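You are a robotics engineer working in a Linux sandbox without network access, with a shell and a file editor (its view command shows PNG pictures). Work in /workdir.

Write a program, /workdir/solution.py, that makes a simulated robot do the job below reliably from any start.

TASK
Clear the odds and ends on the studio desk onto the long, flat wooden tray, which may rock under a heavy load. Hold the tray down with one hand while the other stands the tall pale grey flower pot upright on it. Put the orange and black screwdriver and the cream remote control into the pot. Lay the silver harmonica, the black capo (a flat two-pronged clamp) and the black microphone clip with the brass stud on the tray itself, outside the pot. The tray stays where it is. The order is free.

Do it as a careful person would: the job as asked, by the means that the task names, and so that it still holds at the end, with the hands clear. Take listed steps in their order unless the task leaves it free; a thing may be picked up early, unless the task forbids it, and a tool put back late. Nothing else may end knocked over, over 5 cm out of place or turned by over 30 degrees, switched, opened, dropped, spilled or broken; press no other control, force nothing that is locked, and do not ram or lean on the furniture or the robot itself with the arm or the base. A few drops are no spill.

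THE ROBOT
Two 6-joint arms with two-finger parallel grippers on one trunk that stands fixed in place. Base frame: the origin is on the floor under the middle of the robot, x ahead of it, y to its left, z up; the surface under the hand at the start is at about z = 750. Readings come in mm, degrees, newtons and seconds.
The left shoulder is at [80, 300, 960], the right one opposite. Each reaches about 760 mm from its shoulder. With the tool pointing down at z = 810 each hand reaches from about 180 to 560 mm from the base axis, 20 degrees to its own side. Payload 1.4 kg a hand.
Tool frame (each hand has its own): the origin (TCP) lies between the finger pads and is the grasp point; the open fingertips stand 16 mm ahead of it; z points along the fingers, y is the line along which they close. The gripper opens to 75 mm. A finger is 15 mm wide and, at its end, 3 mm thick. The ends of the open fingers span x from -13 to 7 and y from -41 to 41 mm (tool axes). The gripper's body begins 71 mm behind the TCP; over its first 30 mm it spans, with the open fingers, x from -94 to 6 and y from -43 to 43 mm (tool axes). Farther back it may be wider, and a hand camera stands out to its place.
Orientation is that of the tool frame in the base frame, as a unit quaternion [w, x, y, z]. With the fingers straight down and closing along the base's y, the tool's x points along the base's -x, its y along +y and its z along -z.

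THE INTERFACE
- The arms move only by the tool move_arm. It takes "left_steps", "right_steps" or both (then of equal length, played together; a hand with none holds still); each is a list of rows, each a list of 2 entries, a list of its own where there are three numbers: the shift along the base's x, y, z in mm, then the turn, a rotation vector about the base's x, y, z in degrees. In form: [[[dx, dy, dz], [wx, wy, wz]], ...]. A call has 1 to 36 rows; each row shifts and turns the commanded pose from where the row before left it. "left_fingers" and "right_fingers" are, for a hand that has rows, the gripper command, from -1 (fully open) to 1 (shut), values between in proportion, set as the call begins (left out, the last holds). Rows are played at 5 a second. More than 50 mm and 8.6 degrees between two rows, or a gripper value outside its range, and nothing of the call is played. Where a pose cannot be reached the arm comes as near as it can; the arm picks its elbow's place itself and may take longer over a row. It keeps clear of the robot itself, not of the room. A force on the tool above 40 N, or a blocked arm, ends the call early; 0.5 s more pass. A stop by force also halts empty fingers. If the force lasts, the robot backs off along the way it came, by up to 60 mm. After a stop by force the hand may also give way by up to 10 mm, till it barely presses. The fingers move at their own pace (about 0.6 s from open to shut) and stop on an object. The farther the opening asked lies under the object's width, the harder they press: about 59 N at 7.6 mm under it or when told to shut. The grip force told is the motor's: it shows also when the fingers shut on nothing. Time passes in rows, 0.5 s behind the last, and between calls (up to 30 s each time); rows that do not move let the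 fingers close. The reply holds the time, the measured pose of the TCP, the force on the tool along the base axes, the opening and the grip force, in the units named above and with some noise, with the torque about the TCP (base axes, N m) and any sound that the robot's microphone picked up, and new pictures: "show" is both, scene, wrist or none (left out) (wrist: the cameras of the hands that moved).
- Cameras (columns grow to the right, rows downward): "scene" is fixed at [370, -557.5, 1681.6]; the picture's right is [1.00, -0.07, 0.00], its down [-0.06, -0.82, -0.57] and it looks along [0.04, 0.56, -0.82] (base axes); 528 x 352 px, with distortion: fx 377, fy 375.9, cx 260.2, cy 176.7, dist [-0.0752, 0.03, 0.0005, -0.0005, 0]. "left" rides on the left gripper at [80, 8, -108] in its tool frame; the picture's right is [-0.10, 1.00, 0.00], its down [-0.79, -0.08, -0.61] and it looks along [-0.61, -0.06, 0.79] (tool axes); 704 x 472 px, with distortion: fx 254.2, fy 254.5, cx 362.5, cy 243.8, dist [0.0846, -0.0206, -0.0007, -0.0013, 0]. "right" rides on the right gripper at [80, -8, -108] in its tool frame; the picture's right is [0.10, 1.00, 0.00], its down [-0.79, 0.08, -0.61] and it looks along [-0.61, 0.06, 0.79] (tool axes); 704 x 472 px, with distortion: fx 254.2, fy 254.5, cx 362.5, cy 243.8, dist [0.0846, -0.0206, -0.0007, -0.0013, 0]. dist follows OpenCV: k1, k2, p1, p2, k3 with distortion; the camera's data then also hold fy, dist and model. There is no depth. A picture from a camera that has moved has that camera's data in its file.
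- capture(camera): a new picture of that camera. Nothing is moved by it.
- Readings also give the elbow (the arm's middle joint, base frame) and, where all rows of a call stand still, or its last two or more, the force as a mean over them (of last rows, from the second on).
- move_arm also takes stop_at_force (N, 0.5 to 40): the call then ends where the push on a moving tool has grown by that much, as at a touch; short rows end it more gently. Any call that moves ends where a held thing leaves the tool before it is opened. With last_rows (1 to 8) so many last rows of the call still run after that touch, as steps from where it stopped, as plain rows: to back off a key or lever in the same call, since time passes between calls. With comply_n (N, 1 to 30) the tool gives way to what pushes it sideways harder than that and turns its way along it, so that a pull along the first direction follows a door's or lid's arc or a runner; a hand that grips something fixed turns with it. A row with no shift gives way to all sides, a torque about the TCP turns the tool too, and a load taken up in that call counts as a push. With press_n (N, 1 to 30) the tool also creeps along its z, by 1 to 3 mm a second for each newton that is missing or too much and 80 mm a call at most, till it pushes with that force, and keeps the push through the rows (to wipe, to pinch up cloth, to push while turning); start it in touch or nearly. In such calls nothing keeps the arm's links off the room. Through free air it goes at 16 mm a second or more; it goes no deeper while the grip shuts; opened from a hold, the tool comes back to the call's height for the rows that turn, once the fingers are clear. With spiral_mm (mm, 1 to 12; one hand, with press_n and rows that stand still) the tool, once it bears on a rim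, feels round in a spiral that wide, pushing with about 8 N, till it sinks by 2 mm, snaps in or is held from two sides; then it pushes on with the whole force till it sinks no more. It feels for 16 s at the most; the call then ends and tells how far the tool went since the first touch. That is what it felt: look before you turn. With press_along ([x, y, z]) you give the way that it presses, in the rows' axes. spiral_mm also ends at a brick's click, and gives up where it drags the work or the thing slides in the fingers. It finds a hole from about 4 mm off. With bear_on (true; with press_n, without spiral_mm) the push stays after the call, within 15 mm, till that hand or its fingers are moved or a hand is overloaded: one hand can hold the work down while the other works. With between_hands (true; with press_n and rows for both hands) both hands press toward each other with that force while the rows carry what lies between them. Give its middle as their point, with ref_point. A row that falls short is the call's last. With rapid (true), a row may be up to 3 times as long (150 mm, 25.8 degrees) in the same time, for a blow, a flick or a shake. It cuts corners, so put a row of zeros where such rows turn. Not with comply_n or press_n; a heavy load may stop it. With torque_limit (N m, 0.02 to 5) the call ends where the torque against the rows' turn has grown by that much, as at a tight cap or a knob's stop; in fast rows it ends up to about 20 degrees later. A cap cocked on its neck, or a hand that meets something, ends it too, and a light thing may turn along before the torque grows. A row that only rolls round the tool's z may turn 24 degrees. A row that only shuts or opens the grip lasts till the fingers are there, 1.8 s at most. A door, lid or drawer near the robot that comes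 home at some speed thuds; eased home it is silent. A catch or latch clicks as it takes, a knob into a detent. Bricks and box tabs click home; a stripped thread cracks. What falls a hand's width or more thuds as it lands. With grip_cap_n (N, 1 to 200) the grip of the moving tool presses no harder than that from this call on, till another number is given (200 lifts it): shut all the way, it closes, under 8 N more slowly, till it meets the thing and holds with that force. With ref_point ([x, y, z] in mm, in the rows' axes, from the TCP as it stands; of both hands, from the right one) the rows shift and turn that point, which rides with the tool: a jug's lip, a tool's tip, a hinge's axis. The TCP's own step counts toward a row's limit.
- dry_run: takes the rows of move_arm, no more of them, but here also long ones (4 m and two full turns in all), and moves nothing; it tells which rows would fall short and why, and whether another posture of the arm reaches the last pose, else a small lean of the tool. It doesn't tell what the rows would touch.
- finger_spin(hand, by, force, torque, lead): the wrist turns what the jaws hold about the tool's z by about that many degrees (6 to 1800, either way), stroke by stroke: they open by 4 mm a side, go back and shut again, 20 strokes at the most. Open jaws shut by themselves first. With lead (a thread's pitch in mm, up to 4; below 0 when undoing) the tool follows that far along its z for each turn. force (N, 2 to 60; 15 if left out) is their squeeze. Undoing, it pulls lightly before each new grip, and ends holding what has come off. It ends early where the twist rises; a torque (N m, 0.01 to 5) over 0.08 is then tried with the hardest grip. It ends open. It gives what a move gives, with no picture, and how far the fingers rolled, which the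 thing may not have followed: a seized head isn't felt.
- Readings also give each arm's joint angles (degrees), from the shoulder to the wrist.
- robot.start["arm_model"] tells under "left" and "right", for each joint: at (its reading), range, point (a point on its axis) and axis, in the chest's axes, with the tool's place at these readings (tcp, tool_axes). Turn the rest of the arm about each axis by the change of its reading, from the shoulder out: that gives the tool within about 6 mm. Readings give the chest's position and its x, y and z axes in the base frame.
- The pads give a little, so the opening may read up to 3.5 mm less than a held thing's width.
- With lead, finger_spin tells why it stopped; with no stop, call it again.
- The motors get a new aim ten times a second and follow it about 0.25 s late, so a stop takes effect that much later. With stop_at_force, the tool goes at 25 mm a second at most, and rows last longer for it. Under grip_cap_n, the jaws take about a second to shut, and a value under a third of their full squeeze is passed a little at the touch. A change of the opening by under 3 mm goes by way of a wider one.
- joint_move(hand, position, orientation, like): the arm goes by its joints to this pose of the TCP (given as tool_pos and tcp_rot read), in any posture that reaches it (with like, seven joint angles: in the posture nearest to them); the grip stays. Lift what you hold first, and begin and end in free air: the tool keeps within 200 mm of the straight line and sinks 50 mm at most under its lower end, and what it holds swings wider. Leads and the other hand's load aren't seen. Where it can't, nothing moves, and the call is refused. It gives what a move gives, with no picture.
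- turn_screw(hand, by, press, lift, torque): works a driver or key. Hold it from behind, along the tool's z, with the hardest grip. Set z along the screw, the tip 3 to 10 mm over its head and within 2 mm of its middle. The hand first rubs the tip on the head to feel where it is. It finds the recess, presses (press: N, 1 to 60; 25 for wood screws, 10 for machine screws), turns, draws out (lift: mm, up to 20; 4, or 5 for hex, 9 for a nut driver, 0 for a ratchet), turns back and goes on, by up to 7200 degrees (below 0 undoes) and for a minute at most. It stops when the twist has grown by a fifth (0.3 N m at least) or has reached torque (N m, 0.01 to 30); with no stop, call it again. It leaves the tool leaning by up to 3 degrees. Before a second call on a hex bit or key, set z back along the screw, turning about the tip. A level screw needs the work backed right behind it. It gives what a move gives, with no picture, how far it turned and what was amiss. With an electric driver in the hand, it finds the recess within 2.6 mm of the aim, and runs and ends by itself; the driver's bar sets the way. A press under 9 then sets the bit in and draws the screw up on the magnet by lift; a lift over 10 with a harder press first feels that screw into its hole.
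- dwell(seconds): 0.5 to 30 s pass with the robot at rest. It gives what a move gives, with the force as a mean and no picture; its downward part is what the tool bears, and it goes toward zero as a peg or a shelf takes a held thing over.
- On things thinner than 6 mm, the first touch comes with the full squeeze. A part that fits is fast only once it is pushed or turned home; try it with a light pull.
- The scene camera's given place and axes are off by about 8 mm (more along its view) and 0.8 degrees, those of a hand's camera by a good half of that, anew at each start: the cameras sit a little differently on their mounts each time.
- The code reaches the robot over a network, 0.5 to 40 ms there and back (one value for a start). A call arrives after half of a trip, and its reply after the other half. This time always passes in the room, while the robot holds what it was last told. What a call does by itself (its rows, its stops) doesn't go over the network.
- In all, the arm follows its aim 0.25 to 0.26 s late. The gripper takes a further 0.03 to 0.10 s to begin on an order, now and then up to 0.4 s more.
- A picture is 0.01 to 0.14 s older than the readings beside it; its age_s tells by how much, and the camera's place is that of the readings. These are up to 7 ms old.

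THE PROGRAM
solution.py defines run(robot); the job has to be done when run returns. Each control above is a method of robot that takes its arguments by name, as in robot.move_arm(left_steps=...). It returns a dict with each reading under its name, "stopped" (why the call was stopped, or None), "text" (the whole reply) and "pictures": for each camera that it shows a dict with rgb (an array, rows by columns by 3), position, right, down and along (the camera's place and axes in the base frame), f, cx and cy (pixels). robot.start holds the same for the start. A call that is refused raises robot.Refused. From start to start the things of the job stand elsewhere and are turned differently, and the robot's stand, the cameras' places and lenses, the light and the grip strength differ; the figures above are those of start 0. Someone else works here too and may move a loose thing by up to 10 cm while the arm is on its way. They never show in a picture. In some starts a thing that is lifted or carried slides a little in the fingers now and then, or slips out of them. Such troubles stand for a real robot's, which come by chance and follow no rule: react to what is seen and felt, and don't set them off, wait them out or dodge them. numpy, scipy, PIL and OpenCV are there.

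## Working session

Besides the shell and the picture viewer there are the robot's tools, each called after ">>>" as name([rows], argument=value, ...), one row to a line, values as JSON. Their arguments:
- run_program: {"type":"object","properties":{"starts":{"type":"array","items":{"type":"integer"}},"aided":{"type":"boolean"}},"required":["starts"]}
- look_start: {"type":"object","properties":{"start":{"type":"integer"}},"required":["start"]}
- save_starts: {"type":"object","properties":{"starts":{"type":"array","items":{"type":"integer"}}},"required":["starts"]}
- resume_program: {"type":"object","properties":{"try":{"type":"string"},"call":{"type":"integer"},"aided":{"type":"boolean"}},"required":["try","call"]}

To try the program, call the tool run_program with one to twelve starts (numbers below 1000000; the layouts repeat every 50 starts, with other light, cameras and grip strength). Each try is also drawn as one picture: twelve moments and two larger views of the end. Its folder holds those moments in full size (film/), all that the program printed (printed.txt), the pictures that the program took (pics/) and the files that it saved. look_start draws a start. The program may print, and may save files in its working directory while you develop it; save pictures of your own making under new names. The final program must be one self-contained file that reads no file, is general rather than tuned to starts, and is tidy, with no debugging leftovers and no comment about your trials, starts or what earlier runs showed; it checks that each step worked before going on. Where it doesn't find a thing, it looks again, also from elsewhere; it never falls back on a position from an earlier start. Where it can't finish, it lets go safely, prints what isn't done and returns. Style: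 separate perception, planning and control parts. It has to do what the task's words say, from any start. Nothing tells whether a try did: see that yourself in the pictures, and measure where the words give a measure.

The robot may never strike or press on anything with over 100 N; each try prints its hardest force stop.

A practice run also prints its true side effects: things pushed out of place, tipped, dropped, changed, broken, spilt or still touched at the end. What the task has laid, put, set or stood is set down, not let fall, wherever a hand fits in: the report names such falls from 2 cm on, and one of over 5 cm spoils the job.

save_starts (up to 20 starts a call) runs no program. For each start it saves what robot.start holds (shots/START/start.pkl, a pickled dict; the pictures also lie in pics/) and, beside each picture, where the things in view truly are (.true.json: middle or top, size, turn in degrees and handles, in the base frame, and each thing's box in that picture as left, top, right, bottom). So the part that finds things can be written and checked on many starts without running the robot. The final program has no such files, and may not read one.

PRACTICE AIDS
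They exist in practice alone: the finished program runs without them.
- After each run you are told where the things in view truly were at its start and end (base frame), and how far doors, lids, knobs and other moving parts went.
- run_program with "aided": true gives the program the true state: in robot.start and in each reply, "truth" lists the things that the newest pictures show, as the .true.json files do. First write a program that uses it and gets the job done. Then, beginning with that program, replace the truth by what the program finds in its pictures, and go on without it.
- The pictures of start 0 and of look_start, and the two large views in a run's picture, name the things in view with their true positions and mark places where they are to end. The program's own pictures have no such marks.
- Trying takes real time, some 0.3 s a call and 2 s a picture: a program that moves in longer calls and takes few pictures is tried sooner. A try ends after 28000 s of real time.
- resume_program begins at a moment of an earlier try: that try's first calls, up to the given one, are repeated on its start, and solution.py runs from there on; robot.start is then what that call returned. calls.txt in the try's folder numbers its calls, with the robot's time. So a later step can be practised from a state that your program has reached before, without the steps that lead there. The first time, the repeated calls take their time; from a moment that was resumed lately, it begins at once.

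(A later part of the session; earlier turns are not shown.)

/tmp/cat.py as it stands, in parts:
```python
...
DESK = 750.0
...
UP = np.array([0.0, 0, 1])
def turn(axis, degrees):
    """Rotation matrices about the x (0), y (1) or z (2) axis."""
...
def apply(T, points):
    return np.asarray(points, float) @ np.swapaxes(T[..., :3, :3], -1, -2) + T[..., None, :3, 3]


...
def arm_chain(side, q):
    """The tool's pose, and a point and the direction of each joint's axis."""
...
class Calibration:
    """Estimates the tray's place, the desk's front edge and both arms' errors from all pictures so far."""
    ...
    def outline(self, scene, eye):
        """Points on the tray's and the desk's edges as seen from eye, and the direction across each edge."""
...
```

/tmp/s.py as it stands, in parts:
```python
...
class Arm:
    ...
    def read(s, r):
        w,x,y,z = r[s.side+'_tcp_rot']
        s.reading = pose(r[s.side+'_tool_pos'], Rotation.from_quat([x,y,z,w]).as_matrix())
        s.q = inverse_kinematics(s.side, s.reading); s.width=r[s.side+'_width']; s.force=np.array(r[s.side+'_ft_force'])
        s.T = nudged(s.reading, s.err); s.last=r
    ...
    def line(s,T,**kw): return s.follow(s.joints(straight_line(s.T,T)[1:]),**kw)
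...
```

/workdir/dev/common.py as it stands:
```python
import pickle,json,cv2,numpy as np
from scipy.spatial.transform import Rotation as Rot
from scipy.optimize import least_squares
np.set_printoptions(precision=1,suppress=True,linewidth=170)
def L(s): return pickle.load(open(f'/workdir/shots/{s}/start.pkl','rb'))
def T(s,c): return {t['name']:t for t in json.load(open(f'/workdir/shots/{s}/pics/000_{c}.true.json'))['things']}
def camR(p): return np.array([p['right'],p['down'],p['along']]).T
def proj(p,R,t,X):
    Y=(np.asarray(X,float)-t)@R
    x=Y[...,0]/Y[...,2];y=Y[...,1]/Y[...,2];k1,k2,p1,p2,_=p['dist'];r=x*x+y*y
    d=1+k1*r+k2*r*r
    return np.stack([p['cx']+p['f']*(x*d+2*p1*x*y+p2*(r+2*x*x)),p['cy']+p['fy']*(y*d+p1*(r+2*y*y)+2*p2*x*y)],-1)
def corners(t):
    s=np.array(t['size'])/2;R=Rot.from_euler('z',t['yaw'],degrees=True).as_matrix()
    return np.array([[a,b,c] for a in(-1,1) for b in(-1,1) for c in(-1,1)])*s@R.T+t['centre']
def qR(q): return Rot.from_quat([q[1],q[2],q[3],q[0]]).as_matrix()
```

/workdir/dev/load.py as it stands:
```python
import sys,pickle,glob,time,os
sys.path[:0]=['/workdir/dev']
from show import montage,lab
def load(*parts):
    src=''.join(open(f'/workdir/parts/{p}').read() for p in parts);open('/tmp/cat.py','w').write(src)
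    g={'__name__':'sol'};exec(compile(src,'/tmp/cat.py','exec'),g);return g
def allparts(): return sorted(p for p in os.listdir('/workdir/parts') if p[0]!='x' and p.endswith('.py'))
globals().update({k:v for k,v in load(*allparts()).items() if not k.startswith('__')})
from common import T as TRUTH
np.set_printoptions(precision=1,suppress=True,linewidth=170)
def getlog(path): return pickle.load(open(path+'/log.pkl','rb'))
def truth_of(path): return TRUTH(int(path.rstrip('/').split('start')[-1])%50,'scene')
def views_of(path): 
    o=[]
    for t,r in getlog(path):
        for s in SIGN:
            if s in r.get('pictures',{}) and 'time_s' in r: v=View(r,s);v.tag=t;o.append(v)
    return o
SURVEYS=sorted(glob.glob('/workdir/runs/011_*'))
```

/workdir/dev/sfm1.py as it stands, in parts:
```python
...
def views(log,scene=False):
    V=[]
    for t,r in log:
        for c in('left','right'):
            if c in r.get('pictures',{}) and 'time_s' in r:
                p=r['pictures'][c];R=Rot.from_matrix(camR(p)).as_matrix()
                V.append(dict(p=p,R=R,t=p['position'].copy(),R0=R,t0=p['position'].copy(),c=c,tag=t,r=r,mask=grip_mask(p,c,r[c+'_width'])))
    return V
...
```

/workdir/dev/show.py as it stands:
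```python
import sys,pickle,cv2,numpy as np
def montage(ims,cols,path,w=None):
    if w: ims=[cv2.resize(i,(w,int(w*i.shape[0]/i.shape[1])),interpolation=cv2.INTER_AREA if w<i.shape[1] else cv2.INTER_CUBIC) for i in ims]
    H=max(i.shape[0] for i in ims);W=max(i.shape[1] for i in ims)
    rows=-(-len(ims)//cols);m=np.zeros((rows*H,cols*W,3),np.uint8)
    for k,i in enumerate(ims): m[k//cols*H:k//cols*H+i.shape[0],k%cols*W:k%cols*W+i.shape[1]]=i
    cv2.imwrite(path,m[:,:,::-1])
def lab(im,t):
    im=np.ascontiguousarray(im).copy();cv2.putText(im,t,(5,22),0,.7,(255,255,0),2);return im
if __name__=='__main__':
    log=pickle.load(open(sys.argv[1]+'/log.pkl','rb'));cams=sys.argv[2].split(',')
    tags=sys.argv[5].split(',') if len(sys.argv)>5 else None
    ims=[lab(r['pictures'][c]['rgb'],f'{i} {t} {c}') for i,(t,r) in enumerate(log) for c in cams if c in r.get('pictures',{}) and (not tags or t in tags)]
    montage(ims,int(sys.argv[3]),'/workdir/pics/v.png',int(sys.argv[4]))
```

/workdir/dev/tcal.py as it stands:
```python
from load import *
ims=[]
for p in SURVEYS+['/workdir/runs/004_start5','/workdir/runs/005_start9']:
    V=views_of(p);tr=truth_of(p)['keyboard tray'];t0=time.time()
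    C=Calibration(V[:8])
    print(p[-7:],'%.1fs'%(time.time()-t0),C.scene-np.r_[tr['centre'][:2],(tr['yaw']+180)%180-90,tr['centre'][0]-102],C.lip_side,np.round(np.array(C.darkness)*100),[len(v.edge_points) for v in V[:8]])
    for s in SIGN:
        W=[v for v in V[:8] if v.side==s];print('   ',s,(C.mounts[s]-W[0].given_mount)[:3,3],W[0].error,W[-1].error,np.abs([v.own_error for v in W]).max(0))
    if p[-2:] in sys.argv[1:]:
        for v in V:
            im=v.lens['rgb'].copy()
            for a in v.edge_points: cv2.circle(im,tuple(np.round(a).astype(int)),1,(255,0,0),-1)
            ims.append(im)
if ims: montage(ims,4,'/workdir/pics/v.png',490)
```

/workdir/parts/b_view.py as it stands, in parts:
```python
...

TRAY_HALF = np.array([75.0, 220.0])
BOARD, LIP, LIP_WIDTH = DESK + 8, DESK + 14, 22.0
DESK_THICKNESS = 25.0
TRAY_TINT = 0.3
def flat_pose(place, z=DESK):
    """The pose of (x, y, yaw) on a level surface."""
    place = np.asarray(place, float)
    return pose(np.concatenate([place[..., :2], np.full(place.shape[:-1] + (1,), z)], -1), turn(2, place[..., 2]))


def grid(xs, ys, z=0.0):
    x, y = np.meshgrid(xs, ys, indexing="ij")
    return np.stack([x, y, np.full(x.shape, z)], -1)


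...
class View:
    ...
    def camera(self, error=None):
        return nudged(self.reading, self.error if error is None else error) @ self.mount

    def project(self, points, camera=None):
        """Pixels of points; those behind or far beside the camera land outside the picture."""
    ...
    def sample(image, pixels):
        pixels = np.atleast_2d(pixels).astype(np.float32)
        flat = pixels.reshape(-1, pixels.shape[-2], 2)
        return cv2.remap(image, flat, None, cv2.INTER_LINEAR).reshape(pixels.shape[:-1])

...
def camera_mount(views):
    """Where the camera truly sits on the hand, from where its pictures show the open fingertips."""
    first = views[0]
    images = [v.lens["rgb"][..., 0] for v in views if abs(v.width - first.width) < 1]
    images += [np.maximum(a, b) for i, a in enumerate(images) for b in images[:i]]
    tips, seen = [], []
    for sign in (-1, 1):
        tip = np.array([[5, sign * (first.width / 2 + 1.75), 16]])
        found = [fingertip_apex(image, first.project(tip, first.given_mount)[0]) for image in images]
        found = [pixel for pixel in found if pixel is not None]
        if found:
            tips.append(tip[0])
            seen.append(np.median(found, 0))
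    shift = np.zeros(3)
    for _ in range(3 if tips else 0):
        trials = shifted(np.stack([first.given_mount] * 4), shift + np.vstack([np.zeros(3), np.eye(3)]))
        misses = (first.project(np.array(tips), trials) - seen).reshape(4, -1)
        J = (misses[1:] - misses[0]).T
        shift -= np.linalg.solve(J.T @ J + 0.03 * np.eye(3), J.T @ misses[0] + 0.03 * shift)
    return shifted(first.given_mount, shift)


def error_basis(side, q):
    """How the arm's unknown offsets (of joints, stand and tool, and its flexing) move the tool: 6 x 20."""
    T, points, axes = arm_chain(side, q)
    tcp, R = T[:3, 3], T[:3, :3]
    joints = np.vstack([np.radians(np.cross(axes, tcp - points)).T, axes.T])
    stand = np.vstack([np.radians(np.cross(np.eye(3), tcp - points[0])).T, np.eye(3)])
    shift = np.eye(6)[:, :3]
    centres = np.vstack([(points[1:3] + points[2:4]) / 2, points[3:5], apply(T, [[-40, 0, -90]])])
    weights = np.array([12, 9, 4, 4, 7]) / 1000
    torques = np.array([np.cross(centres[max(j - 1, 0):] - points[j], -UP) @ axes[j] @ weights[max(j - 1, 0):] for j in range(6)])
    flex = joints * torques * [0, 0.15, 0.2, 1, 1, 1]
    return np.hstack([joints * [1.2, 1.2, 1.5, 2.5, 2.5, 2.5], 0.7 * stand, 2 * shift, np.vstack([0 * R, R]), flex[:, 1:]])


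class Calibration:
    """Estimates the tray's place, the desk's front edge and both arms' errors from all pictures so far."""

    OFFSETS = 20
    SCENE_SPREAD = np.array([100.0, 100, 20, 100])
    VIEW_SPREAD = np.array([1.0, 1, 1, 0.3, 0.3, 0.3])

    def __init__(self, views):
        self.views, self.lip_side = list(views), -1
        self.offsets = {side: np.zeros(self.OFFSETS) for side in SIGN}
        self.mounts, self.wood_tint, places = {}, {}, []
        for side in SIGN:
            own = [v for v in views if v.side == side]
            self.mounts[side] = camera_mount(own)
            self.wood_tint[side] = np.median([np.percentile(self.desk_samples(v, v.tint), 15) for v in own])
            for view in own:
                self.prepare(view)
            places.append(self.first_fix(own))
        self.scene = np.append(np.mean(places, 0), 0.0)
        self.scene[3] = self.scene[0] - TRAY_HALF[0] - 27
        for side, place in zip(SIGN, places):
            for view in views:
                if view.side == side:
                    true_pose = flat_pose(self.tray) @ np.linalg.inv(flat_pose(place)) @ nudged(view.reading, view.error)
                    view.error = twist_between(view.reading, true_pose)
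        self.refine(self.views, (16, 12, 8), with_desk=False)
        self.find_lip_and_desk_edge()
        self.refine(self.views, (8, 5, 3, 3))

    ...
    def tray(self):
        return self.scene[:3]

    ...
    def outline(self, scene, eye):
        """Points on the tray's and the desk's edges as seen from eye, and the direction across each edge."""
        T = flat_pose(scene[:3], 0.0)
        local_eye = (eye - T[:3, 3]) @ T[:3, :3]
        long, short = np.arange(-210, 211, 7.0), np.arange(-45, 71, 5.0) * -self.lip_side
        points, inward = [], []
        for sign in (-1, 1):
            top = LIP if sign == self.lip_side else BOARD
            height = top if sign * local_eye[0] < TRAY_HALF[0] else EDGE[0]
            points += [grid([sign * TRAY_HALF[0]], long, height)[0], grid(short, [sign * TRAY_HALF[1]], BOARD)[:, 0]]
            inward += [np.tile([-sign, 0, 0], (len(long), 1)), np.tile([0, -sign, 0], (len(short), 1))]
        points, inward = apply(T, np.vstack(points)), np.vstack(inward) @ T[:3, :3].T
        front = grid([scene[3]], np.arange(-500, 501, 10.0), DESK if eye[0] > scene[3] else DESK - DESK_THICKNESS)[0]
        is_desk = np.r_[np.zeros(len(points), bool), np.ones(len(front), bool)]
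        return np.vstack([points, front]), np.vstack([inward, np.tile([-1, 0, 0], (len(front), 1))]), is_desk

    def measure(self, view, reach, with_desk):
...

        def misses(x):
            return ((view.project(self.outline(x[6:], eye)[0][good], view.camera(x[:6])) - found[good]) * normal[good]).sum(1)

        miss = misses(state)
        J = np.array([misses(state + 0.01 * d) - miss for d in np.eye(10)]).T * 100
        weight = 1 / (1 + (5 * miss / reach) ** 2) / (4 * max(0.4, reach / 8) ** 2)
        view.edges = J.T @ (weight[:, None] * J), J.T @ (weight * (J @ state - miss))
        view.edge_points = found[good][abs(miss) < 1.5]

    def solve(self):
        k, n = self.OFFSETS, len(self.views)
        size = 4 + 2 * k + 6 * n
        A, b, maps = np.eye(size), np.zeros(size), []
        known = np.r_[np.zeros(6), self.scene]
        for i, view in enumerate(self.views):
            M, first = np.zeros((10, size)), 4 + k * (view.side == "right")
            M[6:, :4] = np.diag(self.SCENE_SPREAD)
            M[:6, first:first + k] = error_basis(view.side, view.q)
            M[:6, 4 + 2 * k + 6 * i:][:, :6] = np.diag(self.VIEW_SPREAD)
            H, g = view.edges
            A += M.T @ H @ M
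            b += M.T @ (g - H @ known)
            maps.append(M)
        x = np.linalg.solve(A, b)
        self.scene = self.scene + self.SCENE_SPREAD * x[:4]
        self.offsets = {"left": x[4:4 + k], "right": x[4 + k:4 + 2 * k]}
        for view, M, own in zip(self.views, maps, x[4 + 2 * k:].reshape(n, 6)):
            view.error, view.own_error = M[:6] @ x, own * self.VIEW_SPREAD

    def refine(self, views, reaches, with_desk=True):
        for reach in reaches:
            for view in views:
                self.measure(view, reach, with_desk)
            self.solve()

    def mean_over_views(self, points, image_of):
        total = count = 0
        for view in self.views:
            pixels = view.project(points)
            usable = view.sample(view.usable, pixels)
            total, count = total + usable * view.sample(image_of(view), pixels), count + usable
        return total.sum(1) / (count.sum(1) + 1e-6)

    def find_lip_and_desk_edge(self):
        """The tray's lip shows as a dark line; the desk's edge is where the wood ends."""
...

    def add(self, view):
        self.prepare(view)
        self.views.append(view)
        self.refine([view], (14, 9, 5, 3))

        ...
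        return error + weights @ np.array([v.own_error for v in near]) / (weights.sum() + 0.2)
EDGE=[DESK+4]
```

View /workdir/pics/v.png

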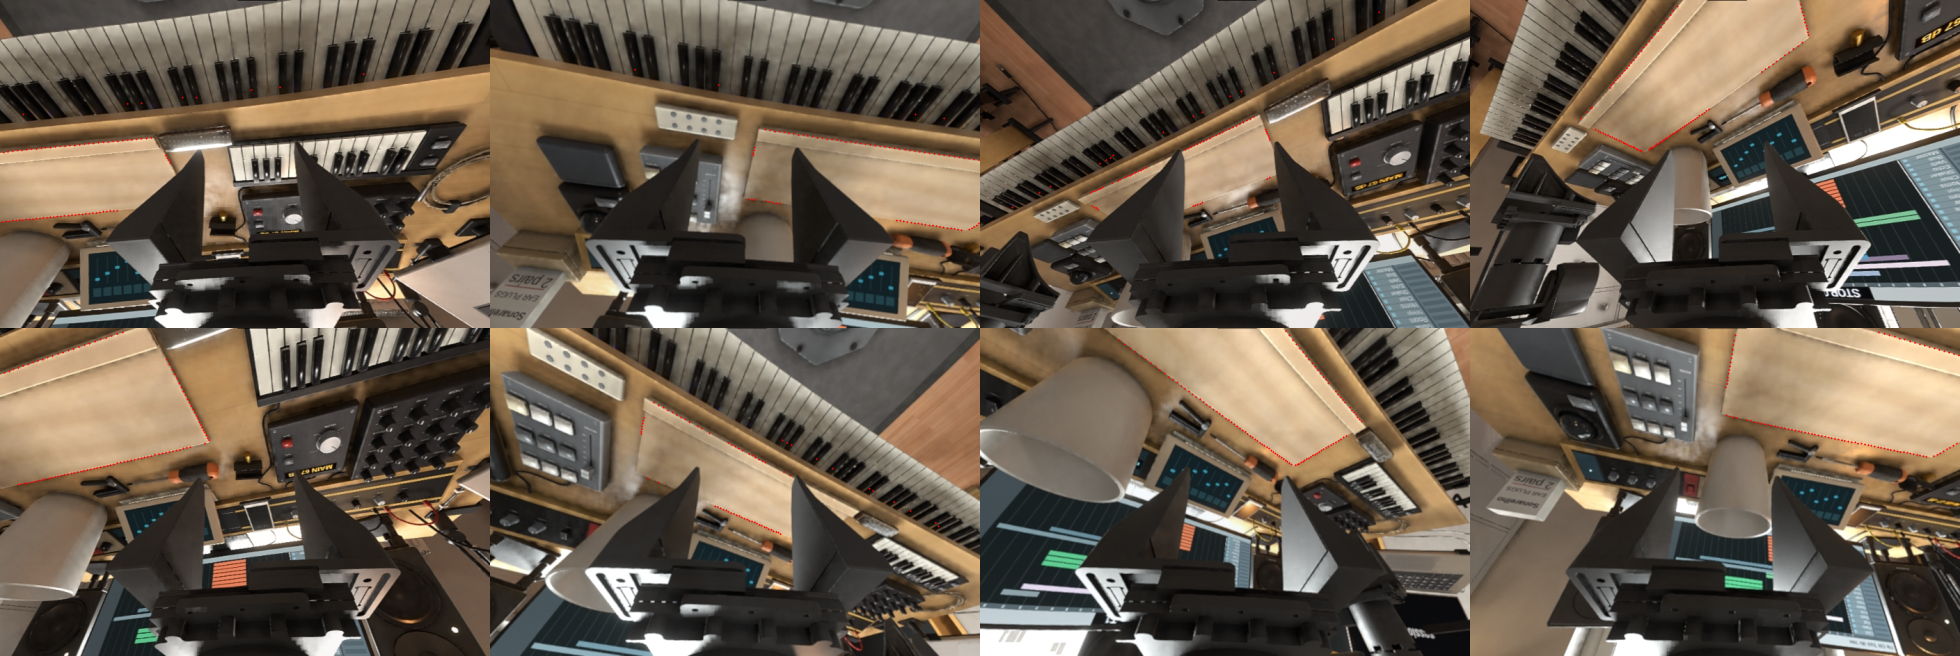

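```bash
cd /workdir/parts; python - <<'EOF'
s=open('b_view.py').read()
a=s.index('    def mean_over_views');b=s.index('    def add(self')
s=s[:a]+'''    def row_means(self, points_for, image_of):
        """The mean of an image's values along each row of a grid of points, over all views."""
        total = count = 0
        for view in self.views:
            pixels = view.project(points_for(view))
            usable = view.sample(view.usable, pixels)
            total, count = total + usable * view.sample(image_of(view), pixels), count + usable
        return total.sum(1) / (count.sum(1) + 1e-6)

    def find_lip(self):
        """The foot of the tray's lip shows as a dark line."""
        darkness = []
        for sign in (-1, 1):
            band = grid(sign * (TRAY_HALF[0] - np.arange(10.0, 36)), np.arange(-190, 191, 5.0), BOARD - DESK + 3)
            light = self.row_means(lambda v: apply(flat_pose(self.tray), band), lambda v: v.light)
            darkness.append(np.median(light) - light.min())
        self.lip_side = -1 if darkness[0] > darkness[1] else 1

    def find_desk_edge(self):
        """The desk begins where the wood does; a camera in front of it sees its face as well."""
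        xs = self.tray[0] - TRAY_HALF[0] + np.arange(-130.0, 40)
        band = grid(xs, self.tray[1] + np.arange(-400, 401, 10.0), DESK)
        wood = self.row_means(lambda v: band - DESK_THICKNESS * UP * (band[..., :1] > v.camera()[0, 3]),
                              lambda v: (v.tint < 0.4).astype(np.float32))
        self.scene[3] = xs[np.argmin(np.cumsum(wood - 0.6))]

'''+s[b:]
s=s.replace("self.find_lip_and_desk_edge()","self.find_lip()\n        self.find_desk_edge()")
s=s.replace("EDGE=[DESK+4]","G=dict(near=4.,far=8.,end=8.,lip=14.,hx=0.,hy=0.,th=25.,ax=5.,ay=1.75,az=16.,home=100.)")
s=s.replace("top = LIP if sign == self.lip_side else BOARD","top = DESK+(G['lip'] if sign == self.lip_side else G['far'])").replace("EDGE[0]","DESK+G['near']")
s=s.replace("grid([sign * TRAY_HALF[0]], long, height)[0], grid(short, [sign * TRAY_HALF[1]], BOARD)","grid([sign * (TRAY_HALF[0]+G['hx'])], long, height)[0], grid(short, [sign * (TRAY_HALF[1]+G['hy'])], DESK+G['end'])")
s=s.replace("else DESK - DESK_THICKNESS)[0]","else DESK - G['th'])[0]")
s=s.replace("[[5, sign * (first.width / 2 + 1.75), 16]]","[[G['ax'], sign * (first.width / 2 + G['ay']), G['az']]]")
s=s.replace("        x = np.linalg.solve(A, b)\n","        for M in maps[:2]:\n            A += M[:3].T @ M[:3] / G['home'] ** 2\n        x = np.linalg.solve(A, b)\n")
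open('b_view.py','w').write(s)
EOF
cd ../dev; sed -i 's/,np.round(np.array(C.darkness)\*100)//' tcal.py; python tcal.py | cut -c1-150
```

```text
start23 2.7s [-13.8  -5.3  -0.3  -7.5] -1 [107, 85, 162, 128, 75, 168, 138, 75]
    left [-2.9  4.2 -3.4] [-13.   -4.4   3.8   0.    1.    2.2] [-14.   -4.4   2.7  -0.2   1.1   2. ] [0.5 1.6 0.5 0.2 0.2 0.2]
    right [0.9 2.3 5.3] [-16.   -4.4   4.6  -1.4   4.7   3.1] [-16.7  -7.1  -2.9  -2.7   4.5   3. ] [0.6 1.8 0.7 0.2 0.4 0.2]
start36 2.8s [14.5 -5.6 -0.2  0.7] -1 [77, 87, 73, 106, 102, 69, 106, 99]
    left [-3.7  3.2  1.7] [ 4.1 -3.6  4.6  1.  -2.9 -0.9] [ 5.5 -6.2  6.5  1.2 -2.8 -0.5] [1.1 0.5 0.4 0.6 0.1 0.3]
    right [-7.1 -3.2  2.4] [ 1.1 -5.1  3.  -3.3 -2.8  1.7] [-1.4 -3.6  5.1 -3.5 -2.5  0.5] [0.8 0.8 0.3 0.4 0.1 0.2]
start39 2.9s [-9.7  2.  -0.5 15.7] 1 [98, 97, 143, 128, 76, 139, 104, 72]
    left [  4.3   3.6 -10.1] [-9.7  2.6  3.7  1.  -0.   3. ] [-10.    1.7   3.3   0.2   0.3   2.6] [0.5 1.2 0.1 0.2 0.1 0.2]
    right [-5.8  4.2  8.6] [-10.2   2.9   4.2   1.3   4.   -4.7] [-13.    0.1  -1.6   2.5   4.5  -4. ] [0.6 1.  0.3 0.2 0.  0.1]
_start4 2.8s [ 4.9 -1.  -0.2  0.1] -1 [150, 91, 147, 123, 134, 118, 128, 112]
    left [-3.9 -1.6  7.4] [-6.3 -0.3  2.1 -0.  -2.4 -1.4] [-3.9 -0.7  3.2  0.3 -2.  -1.8] [1.  1.1 0.5 0.5 0.3 0.2]
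    right [-4.9  1.   8.5] [-7.1 -2.9  3.6 -2.2 -0.1  2.5] [-8.4 -0.7  1.5 -2.9  0.5  2.1] [0.8 0.8 0.2 0.5 0.3 0.4]
start44 2.6s [-12.6   1.4   0.  -13. ] -1 [131, 92, 183, 129, 101, 165, 163, 67]
    left [ 8.3 -0.3 -3.4] [-12.2   1.9   3.1   2.7   3.3  -3.8] [-13.8   3.    0.3   3.6   3.2  -3.1] [0.6 0.4 0.1 0.1 0.2 0.1]
    right [-1.2 -3.2  1.4] [-13.1   1.1   3.3  -0.8   1.8   0.9] [-14.2   0.9  -1.   -1.2   2.    0.8] [0.5 0.5 0.5 0.3 0.3 0.1]
_start9 2.8s [-3.9 -1.8 -0.  -3.1] -1 [112, 107, 139, 120, 63, 139, 104, 53]
    left [ 0.1 -1.7 -2.7] [-4.1 -1.6  2.9 -2.9  0.6  1.1] [-5.3 -0.2  1.2 -2.7  1.3  0. ] [0.2 0.6 0.3 0.2 0.1 0.2]
    right [-3.1 -2.1  7.5] [-3.6 -2.5  3.6  0.5  0.6  3.1] [-5.4 -1.9  2.2 -0.9  0.8  3.2] [0.2 0.5 0.2 0.2 0.1 0.1]
_start5 2.9s [-10.6   1.9   0.3 -10. ] -1 [91, 111, 124, 153, 179, 151, 100, 149]
    left [-4.1 -6.1  0.3] [-12.    3.2   4.4   1.8   3.5   1.9] [-8.  12.3  2.9  3.8  2.1  1.8] [0.5 0.8 0.5 0.1 0.2 0.2]
    right [-3.2 -4.1  2.6] [-10.2   1.7   2.9   1.7  -0.5   0.7] [-10.2   1.3   1.2   2.   -0.1   1. ] [0.5 1.1 0.7 0.1 0.1 0.2]
_start9 2.6s [-6.8 -2.3  0.  -5.8] -1 [112, 107, 134, 133, 99, 52, 40, 72]
    left [-0.3 -2.1 -0.9] [-7.1 -1.4  4.3 -3.1  0.7  1.1] [-5.7  2.4  0.9 -2.2  2.5  0.8] [1.3 1.  1.  0.1 0.2 0.3]
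    right [ 0.1 -4.4  2. ] [-2.7 -0.4 -1.7  0.6  0.9  3.1] [-2.9 -0.7 -1.3  0.7  1.   3.2] [0.2 0.  0.1 0.1 0.  0.1]
```

```bash
cd /workdir/dev; cat > /tmp/t.py <<'EOF'
import sys;sys.path[:0]=['/workdir/dev']
from load import *
ims=[]
for p in SURVEYS[1],SURVEYS[3]:
    V=views_of(p);C=Calibration(V);print(C.scene,C.wood_tint);C.find_desk_edge();print(C.scene)
    for v in V[:2]:
        im=np.clip((v.tint+.2)*250,0,255).astype(np.uint8);im=cv2.applyColorMap(im,cv2.COLORMAP_TURBO)[...,::-1].copy()
        for a in v.project(C.outline(C.scene,v.camera()[:3,3])[0]): cv2.circle(im,tuple(np.round(a).astype(int)),1,(255,255,255),-1)
        ims.append(im[:300])
montage(ims,2,'/workdir/pics/v.png',900)
EOF
python /tmp/t.py
```

```text
[514.5 -65.6  -0.2 398.7] {'left': np.float32(-0.6714839), 'right': np.float32(-0.62243164)}
[514.5 -65.6  -0.2 394.5]
[504.9  39.   -0.2 398.1] {'left': np.float32(-0.67856), 'right': np.float32(-0.6304412)}
[504.9  39.   -0.2 396.9]
```

View /workdir/pics/v.png

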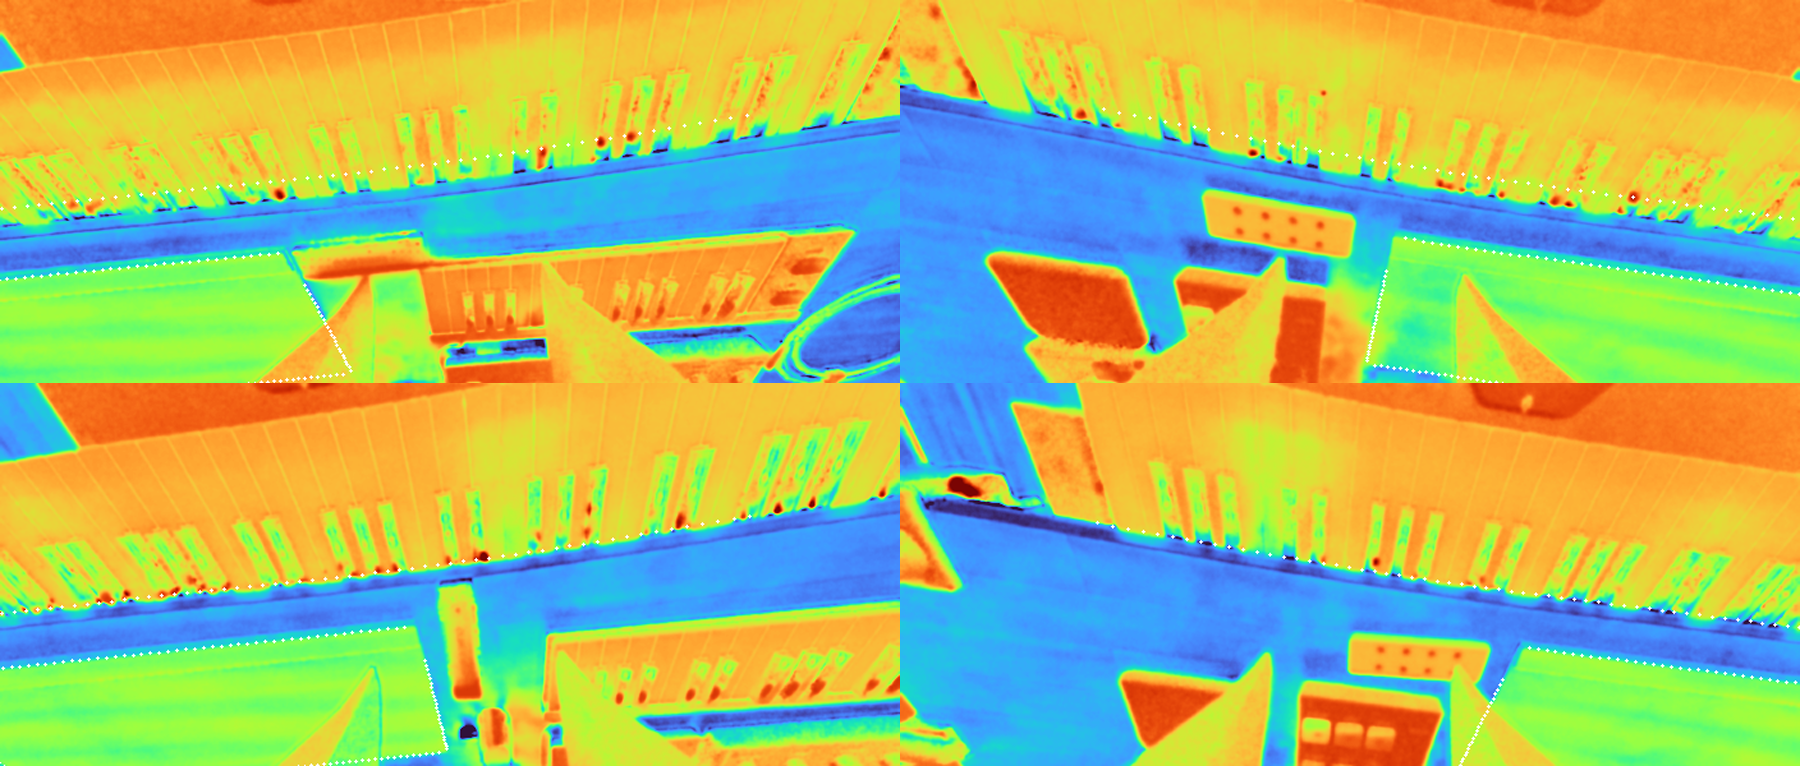

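```bash
cd /workdir/parts; sed -i 's/lambda v: (v.tint < 0.4).astype/lambda v: (v.tint < 0.2).astype/; s/np.arange(-130.0, 40)/np.arange(-130.0, 0)/; s/np.cumsum(wood - 0.6)/np.cumsum(wood - 0.5)/' b_view.py
sed -i 's/        view.edge_points = found\[good\]\[abs(miss) < 1.5\]/&\n        view.dbg = misses, state, weight/' b_view.py
cd ../dev; cat > fitg.py <<'EOF'
from load import *
import scipy.linalg as sl
KEYS=['near','far','end','lip','hx','hy','th']
Cs=[]
for p in SURVEYS+['/workdir/runs/004_start5','/workdir/runs/005_start9']:
    V=views_of(p)[:22];tr=truth_of(p)['keyboard tray'];C=Calibration(V[:8])
    for v in V[8:]: C.add(v)
    C.refine(C.views,(4,3))
    cap=truth_of(p)['capo']['centre'];C.true=np.r_[tr['centre'][:2],(tr['yaw']+180)%180-90,cap[0]-124-102];Cs.append(C)
    for v in V:
        f,st,w=v.dbg;m=f(st);J=[(f(st+.01*d)-m)*100 for d in np.eye(10)]
        for k in KEYS:
            G[k]+=.01;J.append((f(st)-m)*100);G[k]-=.01
        J=np.array(J).T;v.H=J.T@(w[:,None]*J);v.g=J.T@(w*(J@np.r_[st[:6],st[6:]-C.true,np.zeros(len(KEYS))]-m))
def solve(basis=error_basis,spread=np.array([1,1,1,.3,.3,.3]),home=1.,verbose=False):
    ng=len(KEYS)+4;Ag=np.eye(ng);bg=np.zeros(ng);ll=0;keep=[]
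    for C in Cs:
        k=basis('left',C.views[0].q).shape[1];n=len(C.views);N=ng+4+2*k+6*n;A=np.eye(N);A[:ng,:ng]=0;b=np.zeros(N);Ms=[]
        for i,v in enumerate(C.views):
            M=np.zeros((10+len(KEYS),N));M[10:,:len(KEYS)]=np.diag([8,3,3,3,2,2,10]);M[9,len(KEYS)]=5;M[6:10,ng:ng+4]=np.diag([.4,.4,.3,.4])
            o=ng+4+k*(v.side=='right');B=basis(v.side,v.q).copy();B0=basis(v.side,C.views[v.side=='right'].q)
            if home is not None: B[:3]-=B0[:3]*(1-home/10)
            M[:6,o:o+k]=B;M[:6,ng+4+2*k+6*i:][:,:6]=np.diag(spread);M[:3,len(KEYS)+1:ng]=v.reading[:3,:3]*3
            A+=M.T@v.H@M;b+=M.T@v.g;Ms.append(M)
        K=np.linalg.solve(A[ng:,ng:],np.c_[A[ng:,:ng],b[ng:]]);Ag+=A[:ng,:ng]-A[:ng,ng:]@K[:,:-1];bg+=b[:ng]-A[:ng,ng:]@K[:,-1]
        ll+=.5*b[ng:]@K[:,-1]-.5*np.linalg.slogdet(A[ng:,ng:])[1];keep.append((K,Ms))
    g=np.linalg.solve(Ag,bg);ll+=.5*g@bg-.5*np.linalg.slogdet(Ag)[1]
    if verbose:
        sc=np.array([8,3,3,3,2,2,10,5,3,3,3]);print(dict(zip(KEYS,(np.array([G[k] for k in KEYS])+(g*sc)[:7]).round(1).tolist())),(g*sc)[7:],np.sqrt(np.diag(np.linalg.inv(Ag)))*sc)
        if verbose>1:
          for C,(K,Ms) in zip(Cs,keep):
            x=np.r_[g,K[:,-1]-K[:,:-1]@g];print([(M@x)[:6] for M in Ms[:2]])
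    return ll
if __name__=='__main__':
    ref=solve(home=None,verbose=2)
    for h in(5,2,1,.3): print(h,solve(home=h,verbose=1)-ref)
    import copy
    D=[dict(q=[(v.side,v.q,v.reading,v.H,v.g) for v in C.views]) for C in Cs];pickle.dump(D,open('/tmp/fitg.pkl','wb'))
EOF
python fitg.py
```

```text
{'near': 6.8, 'far': 7.4, 'end': 8.4, 'lip': 15.2, 'hx': 1.0, 'hy': 1.4, 'th': 27.7} [-1.   1.5 -0.1 -4.8] [0.8 0.6 0.8 0.4 0.2 0.4 1.2 0.3 0.5 0.6 1.3]
[array([-0.6,  1.7,  6.1,  0.4,  0.8,  2.2]), array([-2.1, -3.8,  7.6, -0.8,  5.4,  3.7])]
[array([-10.2,   2.1,   5.1,   1.1,  -3. ,  -0.7]), array([-10. ,  -1.8,   5.7,  -3.2,  -2.1,   2. ])]
[array([-3.1,  2.6,  6.9,  1.1, -0.3,  3.1]), array([-2.6, -1.2,  8.7,  1. ,  3.9, -4.7])]
[array([-9.9,  2.3,  3.9, -0.1, -1.9, -1.4]), array([-9.9, -3.9,  6.4, -2.3,  0.4,  2.6])]
[array([ 0.4,  2.3,  6.4,  2.7,  3.8, -3.9]), array([-0.9, -2.6,  6. , -0.8,  2.1,  0.9])]
[array([-1.5,  2.4,  5.8, -2.9,  0.7,  1.1]), array([-0.8, -2.8,  6.4,  0.5,  0.7,  3.1])]
[array([-2.3,  3.2,  6.5,  1.8,  3.7,  1.9]), array([-0.9, -2.1,  5. ,  1.7, -0.2,  0.7])]
[array([-1.9,  2.9,  7.1, -3. ,  0.8,  1.1]), array([ 3. , -0.5,  0.8,  0.6,  1. ,  3.1])]
{'near': 7.9, 'far': 7.2, 'end': 8.7, 'lip': 15.2, 'hx': 0.9, 'hy': 0.6, 'th': 25.7} [-1.   0.6  0.4 -3.9] [0.8 0.6 0.7 0.4 0.2 0.3 1.1 0.3 0.5 0.5 1. ]
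5 5.401414666441269
{'near': 9.7, 'far': 6.9, 'end': 8.5, 'lip': 15.0, 'hx': 0.7, 'hy': 0.0, 'th': 22.8} [-0.8  0.   0.4 -3.2] [0.7 0.5 0.7 0.4 0.2 0.2 1.1 0.3 0.4 0.3 0.8]
2 9.867179147200659
{'near': 10.2, 'far': 7.0, 'end': 8.5, 'lip': 15.0, 'hx': 0.7, 'hy': -0.1, 'th': 22.0} [-0.7  0.   0.4 -3.2] [0.7 0.5 0.7 0.4 0.2 0.2 1.  0.3 0.4 0.3 0.7]
1 10.70004110573791
{'near': 10.4, 'far': 7.2, 'end': 8.6, 'lip': 14.9, 'hx': 0.6, 'hy': -0.2, 'th': 21.8} [-0.6  0.2  0.3 -3.4] [0.7 0.5 0.7 0.4 0.2 0.1 1.  0.3 0.4 0.2 0.7]
0.3 9.995181752485223
```

```bash
cd /workdir/parts; sed -i 's/^G=dict.*/G=dict(near=10.,far=7.2,end=8.5,lip=15.,hx=0.7,hy=0.,th=22.,ax=5.,ay=2.4,az=16.5,home=1.)/' b_view.py
cd ../dev; cat > /tmp/t.py <<'EOF'
import sys;sys.path[:0]=['/workdir/dev']
from fitg import *
ref=solve(home=1,verbose=2)
def mk(j=(1.2,1.2,1.5,2.5,2.5,2.5),st=.7,sh=2,tool=1,base=0,fl=(0,.15,.2,1,1,1),back=0,null=False):
    def basis(side,q):
        T, points, axes = arm_chain(side, q);tcp, R = T[:3, 3], T[:3, :3]
        joints = np.vstack([np.radians(np.cross(axes, tcp - points)).T, axes.T])
        stand = np.vstack([np.radians(np.cross(np.eye(3), tcp - points[0])).T, np.eye(3)])
        centres = np.vstack([(points[1:3] + points[2:4]) / 2, points[3:5], apply(T, [[-40, 0, -90]])])
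        weights = np.array([12, 9, 4, 4, 7]) / 1000
        tq = np.array([np.cross(centres[max(j - 1, 0):] - points[j], -UP) @ axes[j] @ weights[max(j - 1, 0):] for j in range(6)])
        B=np.hstack([joints*j,st*stand,sh*np.eye(6)[:,:3],tool*np.vstack([0*R,R]),base*np.eye(6)[:,3:],joints*tq*fl,joints*np.tanh(tq/.05)*back])
        return B
    return basis
# home constraint as a measurement instead of a subtraction
H0=[[v.H.copy() for v in C.views[:2]] for C in Cs]
def sethome(s):
    for C,h in zip(Cs,H0):
        for v,x in zip(C.views,h): v.H=x.copy();v.H[:3,:3]+=np.eye(3)/s**2
print('subtraction')
for kw in [{},dict(j=0),dict(j=(.3,.3,.3,1,1,1)),dict(j=(.3,.3,.3,1,1,1),tool=2.5),dict(j=(.3,.3,.3,1,1,1),base=2.5),dict(j=(.6,.6,1,2.5,2.5,2.5)),dict(j=(2,2,2,2.5,2.5,2.5)),dict(st=0),dict(st=1.5),dict(tool=.4),dict(tool=2),dict(base=2),dict(fl=0),dict(fl=(0,.05,.07,.3,.3,.3)),dict(back=.3),dict(st=0,tool=.4,sh=0)]:
    print(kw,'%.1f'%(solve(mk(**kw),home=1)-ref))
for sp in ([.5,.15],[.7,.3],[1.5,.3],[1,.2],[1,.45]): print(sp,'%.1f'%(solve(mk(),np.repeat(sp,3),home=1)-ref))
EOF
python /tmp/t.py
```

```text
{'near': 11.8, 'far': 7.2, 'end': 9.2, 'lip': 15.4, 'hx': 0.8, 'hy': -0.1, 'th': 23.2} [-0.8 -1.   0.4 -3. ] [0.8 0.5 0.7 0.3 0.2 0.2 1.1 0.3 0.4 0.3 0.8]
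[array([2. , 0.4, 3.7, 0.1, 1.4, 2.4]), array([ 0.9,  1. ,  3.7, -1.3,  4.8,  3.7])]
[array([-2.2,  0.2,  3.4,  0.8, -1.6, -0.8]), array([-3.3, -0.5,  3.9, -2.8, -1.1,  2.1])]
[array([ 0.4,  0.5,  3.4,  1. , -0. ,  3.1]), array([ 1.6,  1.4,  4.4,  1.1,  4.1, -4.7])]
[array([-3. ,  0.9,  2.8, -0.4, -0.8, -1.5]), array([-2.3, -1.4,  3.7, -1.9,  1.5,  2.8])]
[array([ 2.8,  0.2,  3.3,  2.7,  3.9, -3.9]), array([ 1.5,  0.6,  3.5, -0.9,  2.3,  0.9])]
[array([ 0.4,  0.4,  3.5, -2.9,  0.8,  1.1]), array([ 0.5, -0.4,  3.9,  0.6,  0.7,  3.1])]
[array([1.3, 0.9, 3. , 1.8, 3.6, 1.5]), array([1.6, 0.3, 2.5, 1.8, 0.1, 0.6])]
[array([-0.9,  0.9,  5.4, -3.2,  0.9,  1.1]), array([2.7, 0.9, 0.8, 0.4, 0.7, 3.1])]
subtraction
{} 0.0
{'j': 0} -110.3
{'j': (0.3, 0.3, 0.3, 1, 1, 1)} -3.0
{'j': (0.3, 0.3, 0.3, 1, 1, 1), 'tool': 2.5} -13.3
{'j': (0.3, 0.3, 0.3, 1, 1, 1), 'base': 2.5} -33.5
{'j': (0.6, 0.6, 1, 2.5, 2.5, 2.5)} 8.1
{'j': (2, 2, 2, 2.5, 2.5, 2.5)} -10.4
{'st': 0} -8.6
{'st': 1.5} -10.9
{'tool': 0.4} 5.3
{'tool': 2} -12.4
{'base': 2} -24.2
{'fl': 0} 10.7
{'fl': (0, 0.05, 0.07, 0.3, 0.3, 0.3)} 10.5
{'back': 0.3} -2.3
{'st': 0, 'tool': 0.4, 'sh': 0} -6.5
[0.5, 0.15] -69.9
[0.7, 0.3] -34.6
[1.5, 0.3] 16.1
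[1, 0.2] 17.1
[1, 0.45] -33.0
```

```bash
cd /workdir/parts; python - <<'EOF'
s=open('b_view.py').read()
s=s[:s.index('G=dict')]
s=s.replace("top = DESK+(G['lip'] if sign == self.lip_side else G['far'])","top = LIP if sign == self.lip_side else BOARD").replace("DESK+G['near']","top - 3.5")
s=s.replace("(TRAY_HALF[0]+G['hx'])","TRAY_HALF[0]").replace("(TRAY_HALF[1]+G['hy'])","TRAY_HALF[1]").replace("DESK+G['end']","BOARD")
s=s.replace("G['th']","DESK_THICKNESS").replace("G['ax']","5").replace("G['ay']","2.4").replace("G['az']","16.5")
s=s.replace("A += M[:3].T @ M[:3] / G['home'] ** 2","A += M[:2].T @ M[:2]")
s=s.replace("np.array([75.0, 220.0])","np.array([75.6, 220.0])").replace("DESK + 8, DESK + 14, 22.0","DESK + 8, DESK + 14.5, 22.0").replace("DESK_THICKNESS = 25.0","DESK_THICKNESS = 23.0")
a=s.index('def error_basis');b=s.index('class Calibration')
s=s[:a]+'''def error_basis(side, q):
    """How unknown offsets of the arm's joints, its stand and its tool move the tool, each by its usual size: 6 x 15."""
    T, points, axes = arm_chain(side, q)
    tcp, R = T[:3, 3], T[:3, :3]
    joints = np.vstack([np.radians(np.cross(axes, tcp - points)).T, axes.T]) * [0.7, 0.7, 1, 2.5, 2.5, 2.5]
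    stand = np.vstack([np.radians(np.cross(np.eye(3), tcp - points[0])).T, np.eye(3)])
    return np.hstack([joints, 0.6 * stand, 12 * np.eye(6)[:, :3], 0.6 * np.vstack([0 * R, R])])


'''+s[b:]
s=s.replace("OFFSETS = 20","OFFSETS = 15").replace("np.array([1.0, 1, 1, 0.3, 0.3, 0.3])","np.array([1.4, 1.4, 1.4, 0.22, 0.22, 0.22])")
s=s.replace("        for M in maps[:2]:\n","        for M in maps[:2]:  # the readings of the first two pictures tie down the frame's x and y\n")
s=s.replace("\n        view.dbg = misses, state, weight","")
open('b_view.py','w').write(s)
EOF
cd ../dev; python tcal.py | grep start; cat > cache.py <<'EOF'
from load import *
def calib(p,n=None):
    V=views_of(p)[:n];C=Calibration(V[:8])
    for v in V[8:]: C.add(v)
    return C
EOF
cat > /tmp/t.py <<'EOF'
import sys;sys.path[:0]=['/workdir/dev']
from cache import *
Cs=[(calib(p),truth_of(p)) for p in ['/workdir/runs/004_start5','/workdir/runs/005_start9','/workdir/runs/006_start5']+SURVEYS]
for C,tr in Cs[2:3]: print(C.scene)
ims=[]
for name,h,half in(('capo',758,50),('microphone clip',765,50),('harmonica',765,65)):
    cand=[]
    for C,tr in Cs:
        c=np.array(tr[name]['centre'],float)
        for v in C.views:
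            d=v.camera()[:3,3]-c;px=v.project(c+grid([-30,0,30],[-30,0,30]))
            if v.sample(v.usable,px).min()>.5: cand.append((np.linalg.norm(d)**2/d[2],v,c,tr[name]['yaw'],d))
    cand.sort(key=lambda a:a[0])
    for _,v,c,yaw,d in cand[:6]:
        g=np.linspace(-half,half,330);P=apply(flat_pose([c[0],c[1],yaw+90],h),grid(g,g).reshape(-1,3)).reshape(330,330,3)
        im=cv2.remap(v.lens['rgb'],v.project(P).astype(np.float32),None,cv2.INTER_CUBIC);im=(255*(im/255)**.7).astype(np.uint8)
        for k in range(-half//10*10,half,10):
            for j in range(-half//10*10,half,10): cv2.circle(im,(int((k+half)/2/half*329),int((j+half)/2/half*329)),1,(0,255,0) if k or j else (255,0,0),-1)
        ims.append(lab(im,str((turn(2,-yaw-90)@d).round().astype(int))))
montage(ims,6,'/workdir/pics/v.png')
EOF
python /tmp/t.py
```

```text
start23 2.6s [-2.  -0.5 -0.2  4.5] -1 [127, 89, 177, 129, 75, 162, 157, 74]
start36 2.5s [6.7 0.2 0.  3.8] -1 [112, 116, 113, 139, 102, 113, 143, 98]
start39 2.7s [ 0.7 -0.9 -0.4 25.6] 1 [111, 98, 153, 135, 76, 139, 106, 72]
_start4 2.7s [ 6.1 -0.1  0.   3.7] -1 [162, 87, 158, 134, 132, 105, 169, 111]
start44 2.3s [-2.8  0.1  0.  -3.1] -1 [130, 95, 186, 130, 102, 169, 164, 67]
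_start9 2.6s [-0.5  0.1 -0.  -0.3] -1 [113, 104, 141, 121, 63, 139, 104, 52]
_start5 2.7s [-2.3 -1.  -0.  -1.6] -1 [110, 126, 131, 153, 188, 158, 101, 172]
_start9 2.6s [-0.7 -1.7 -0.1 -0.1] -1 [114, 108, 133, 131, 98, 55, 42, 72]
[447.3 -10.7   0.2 346.5]
```

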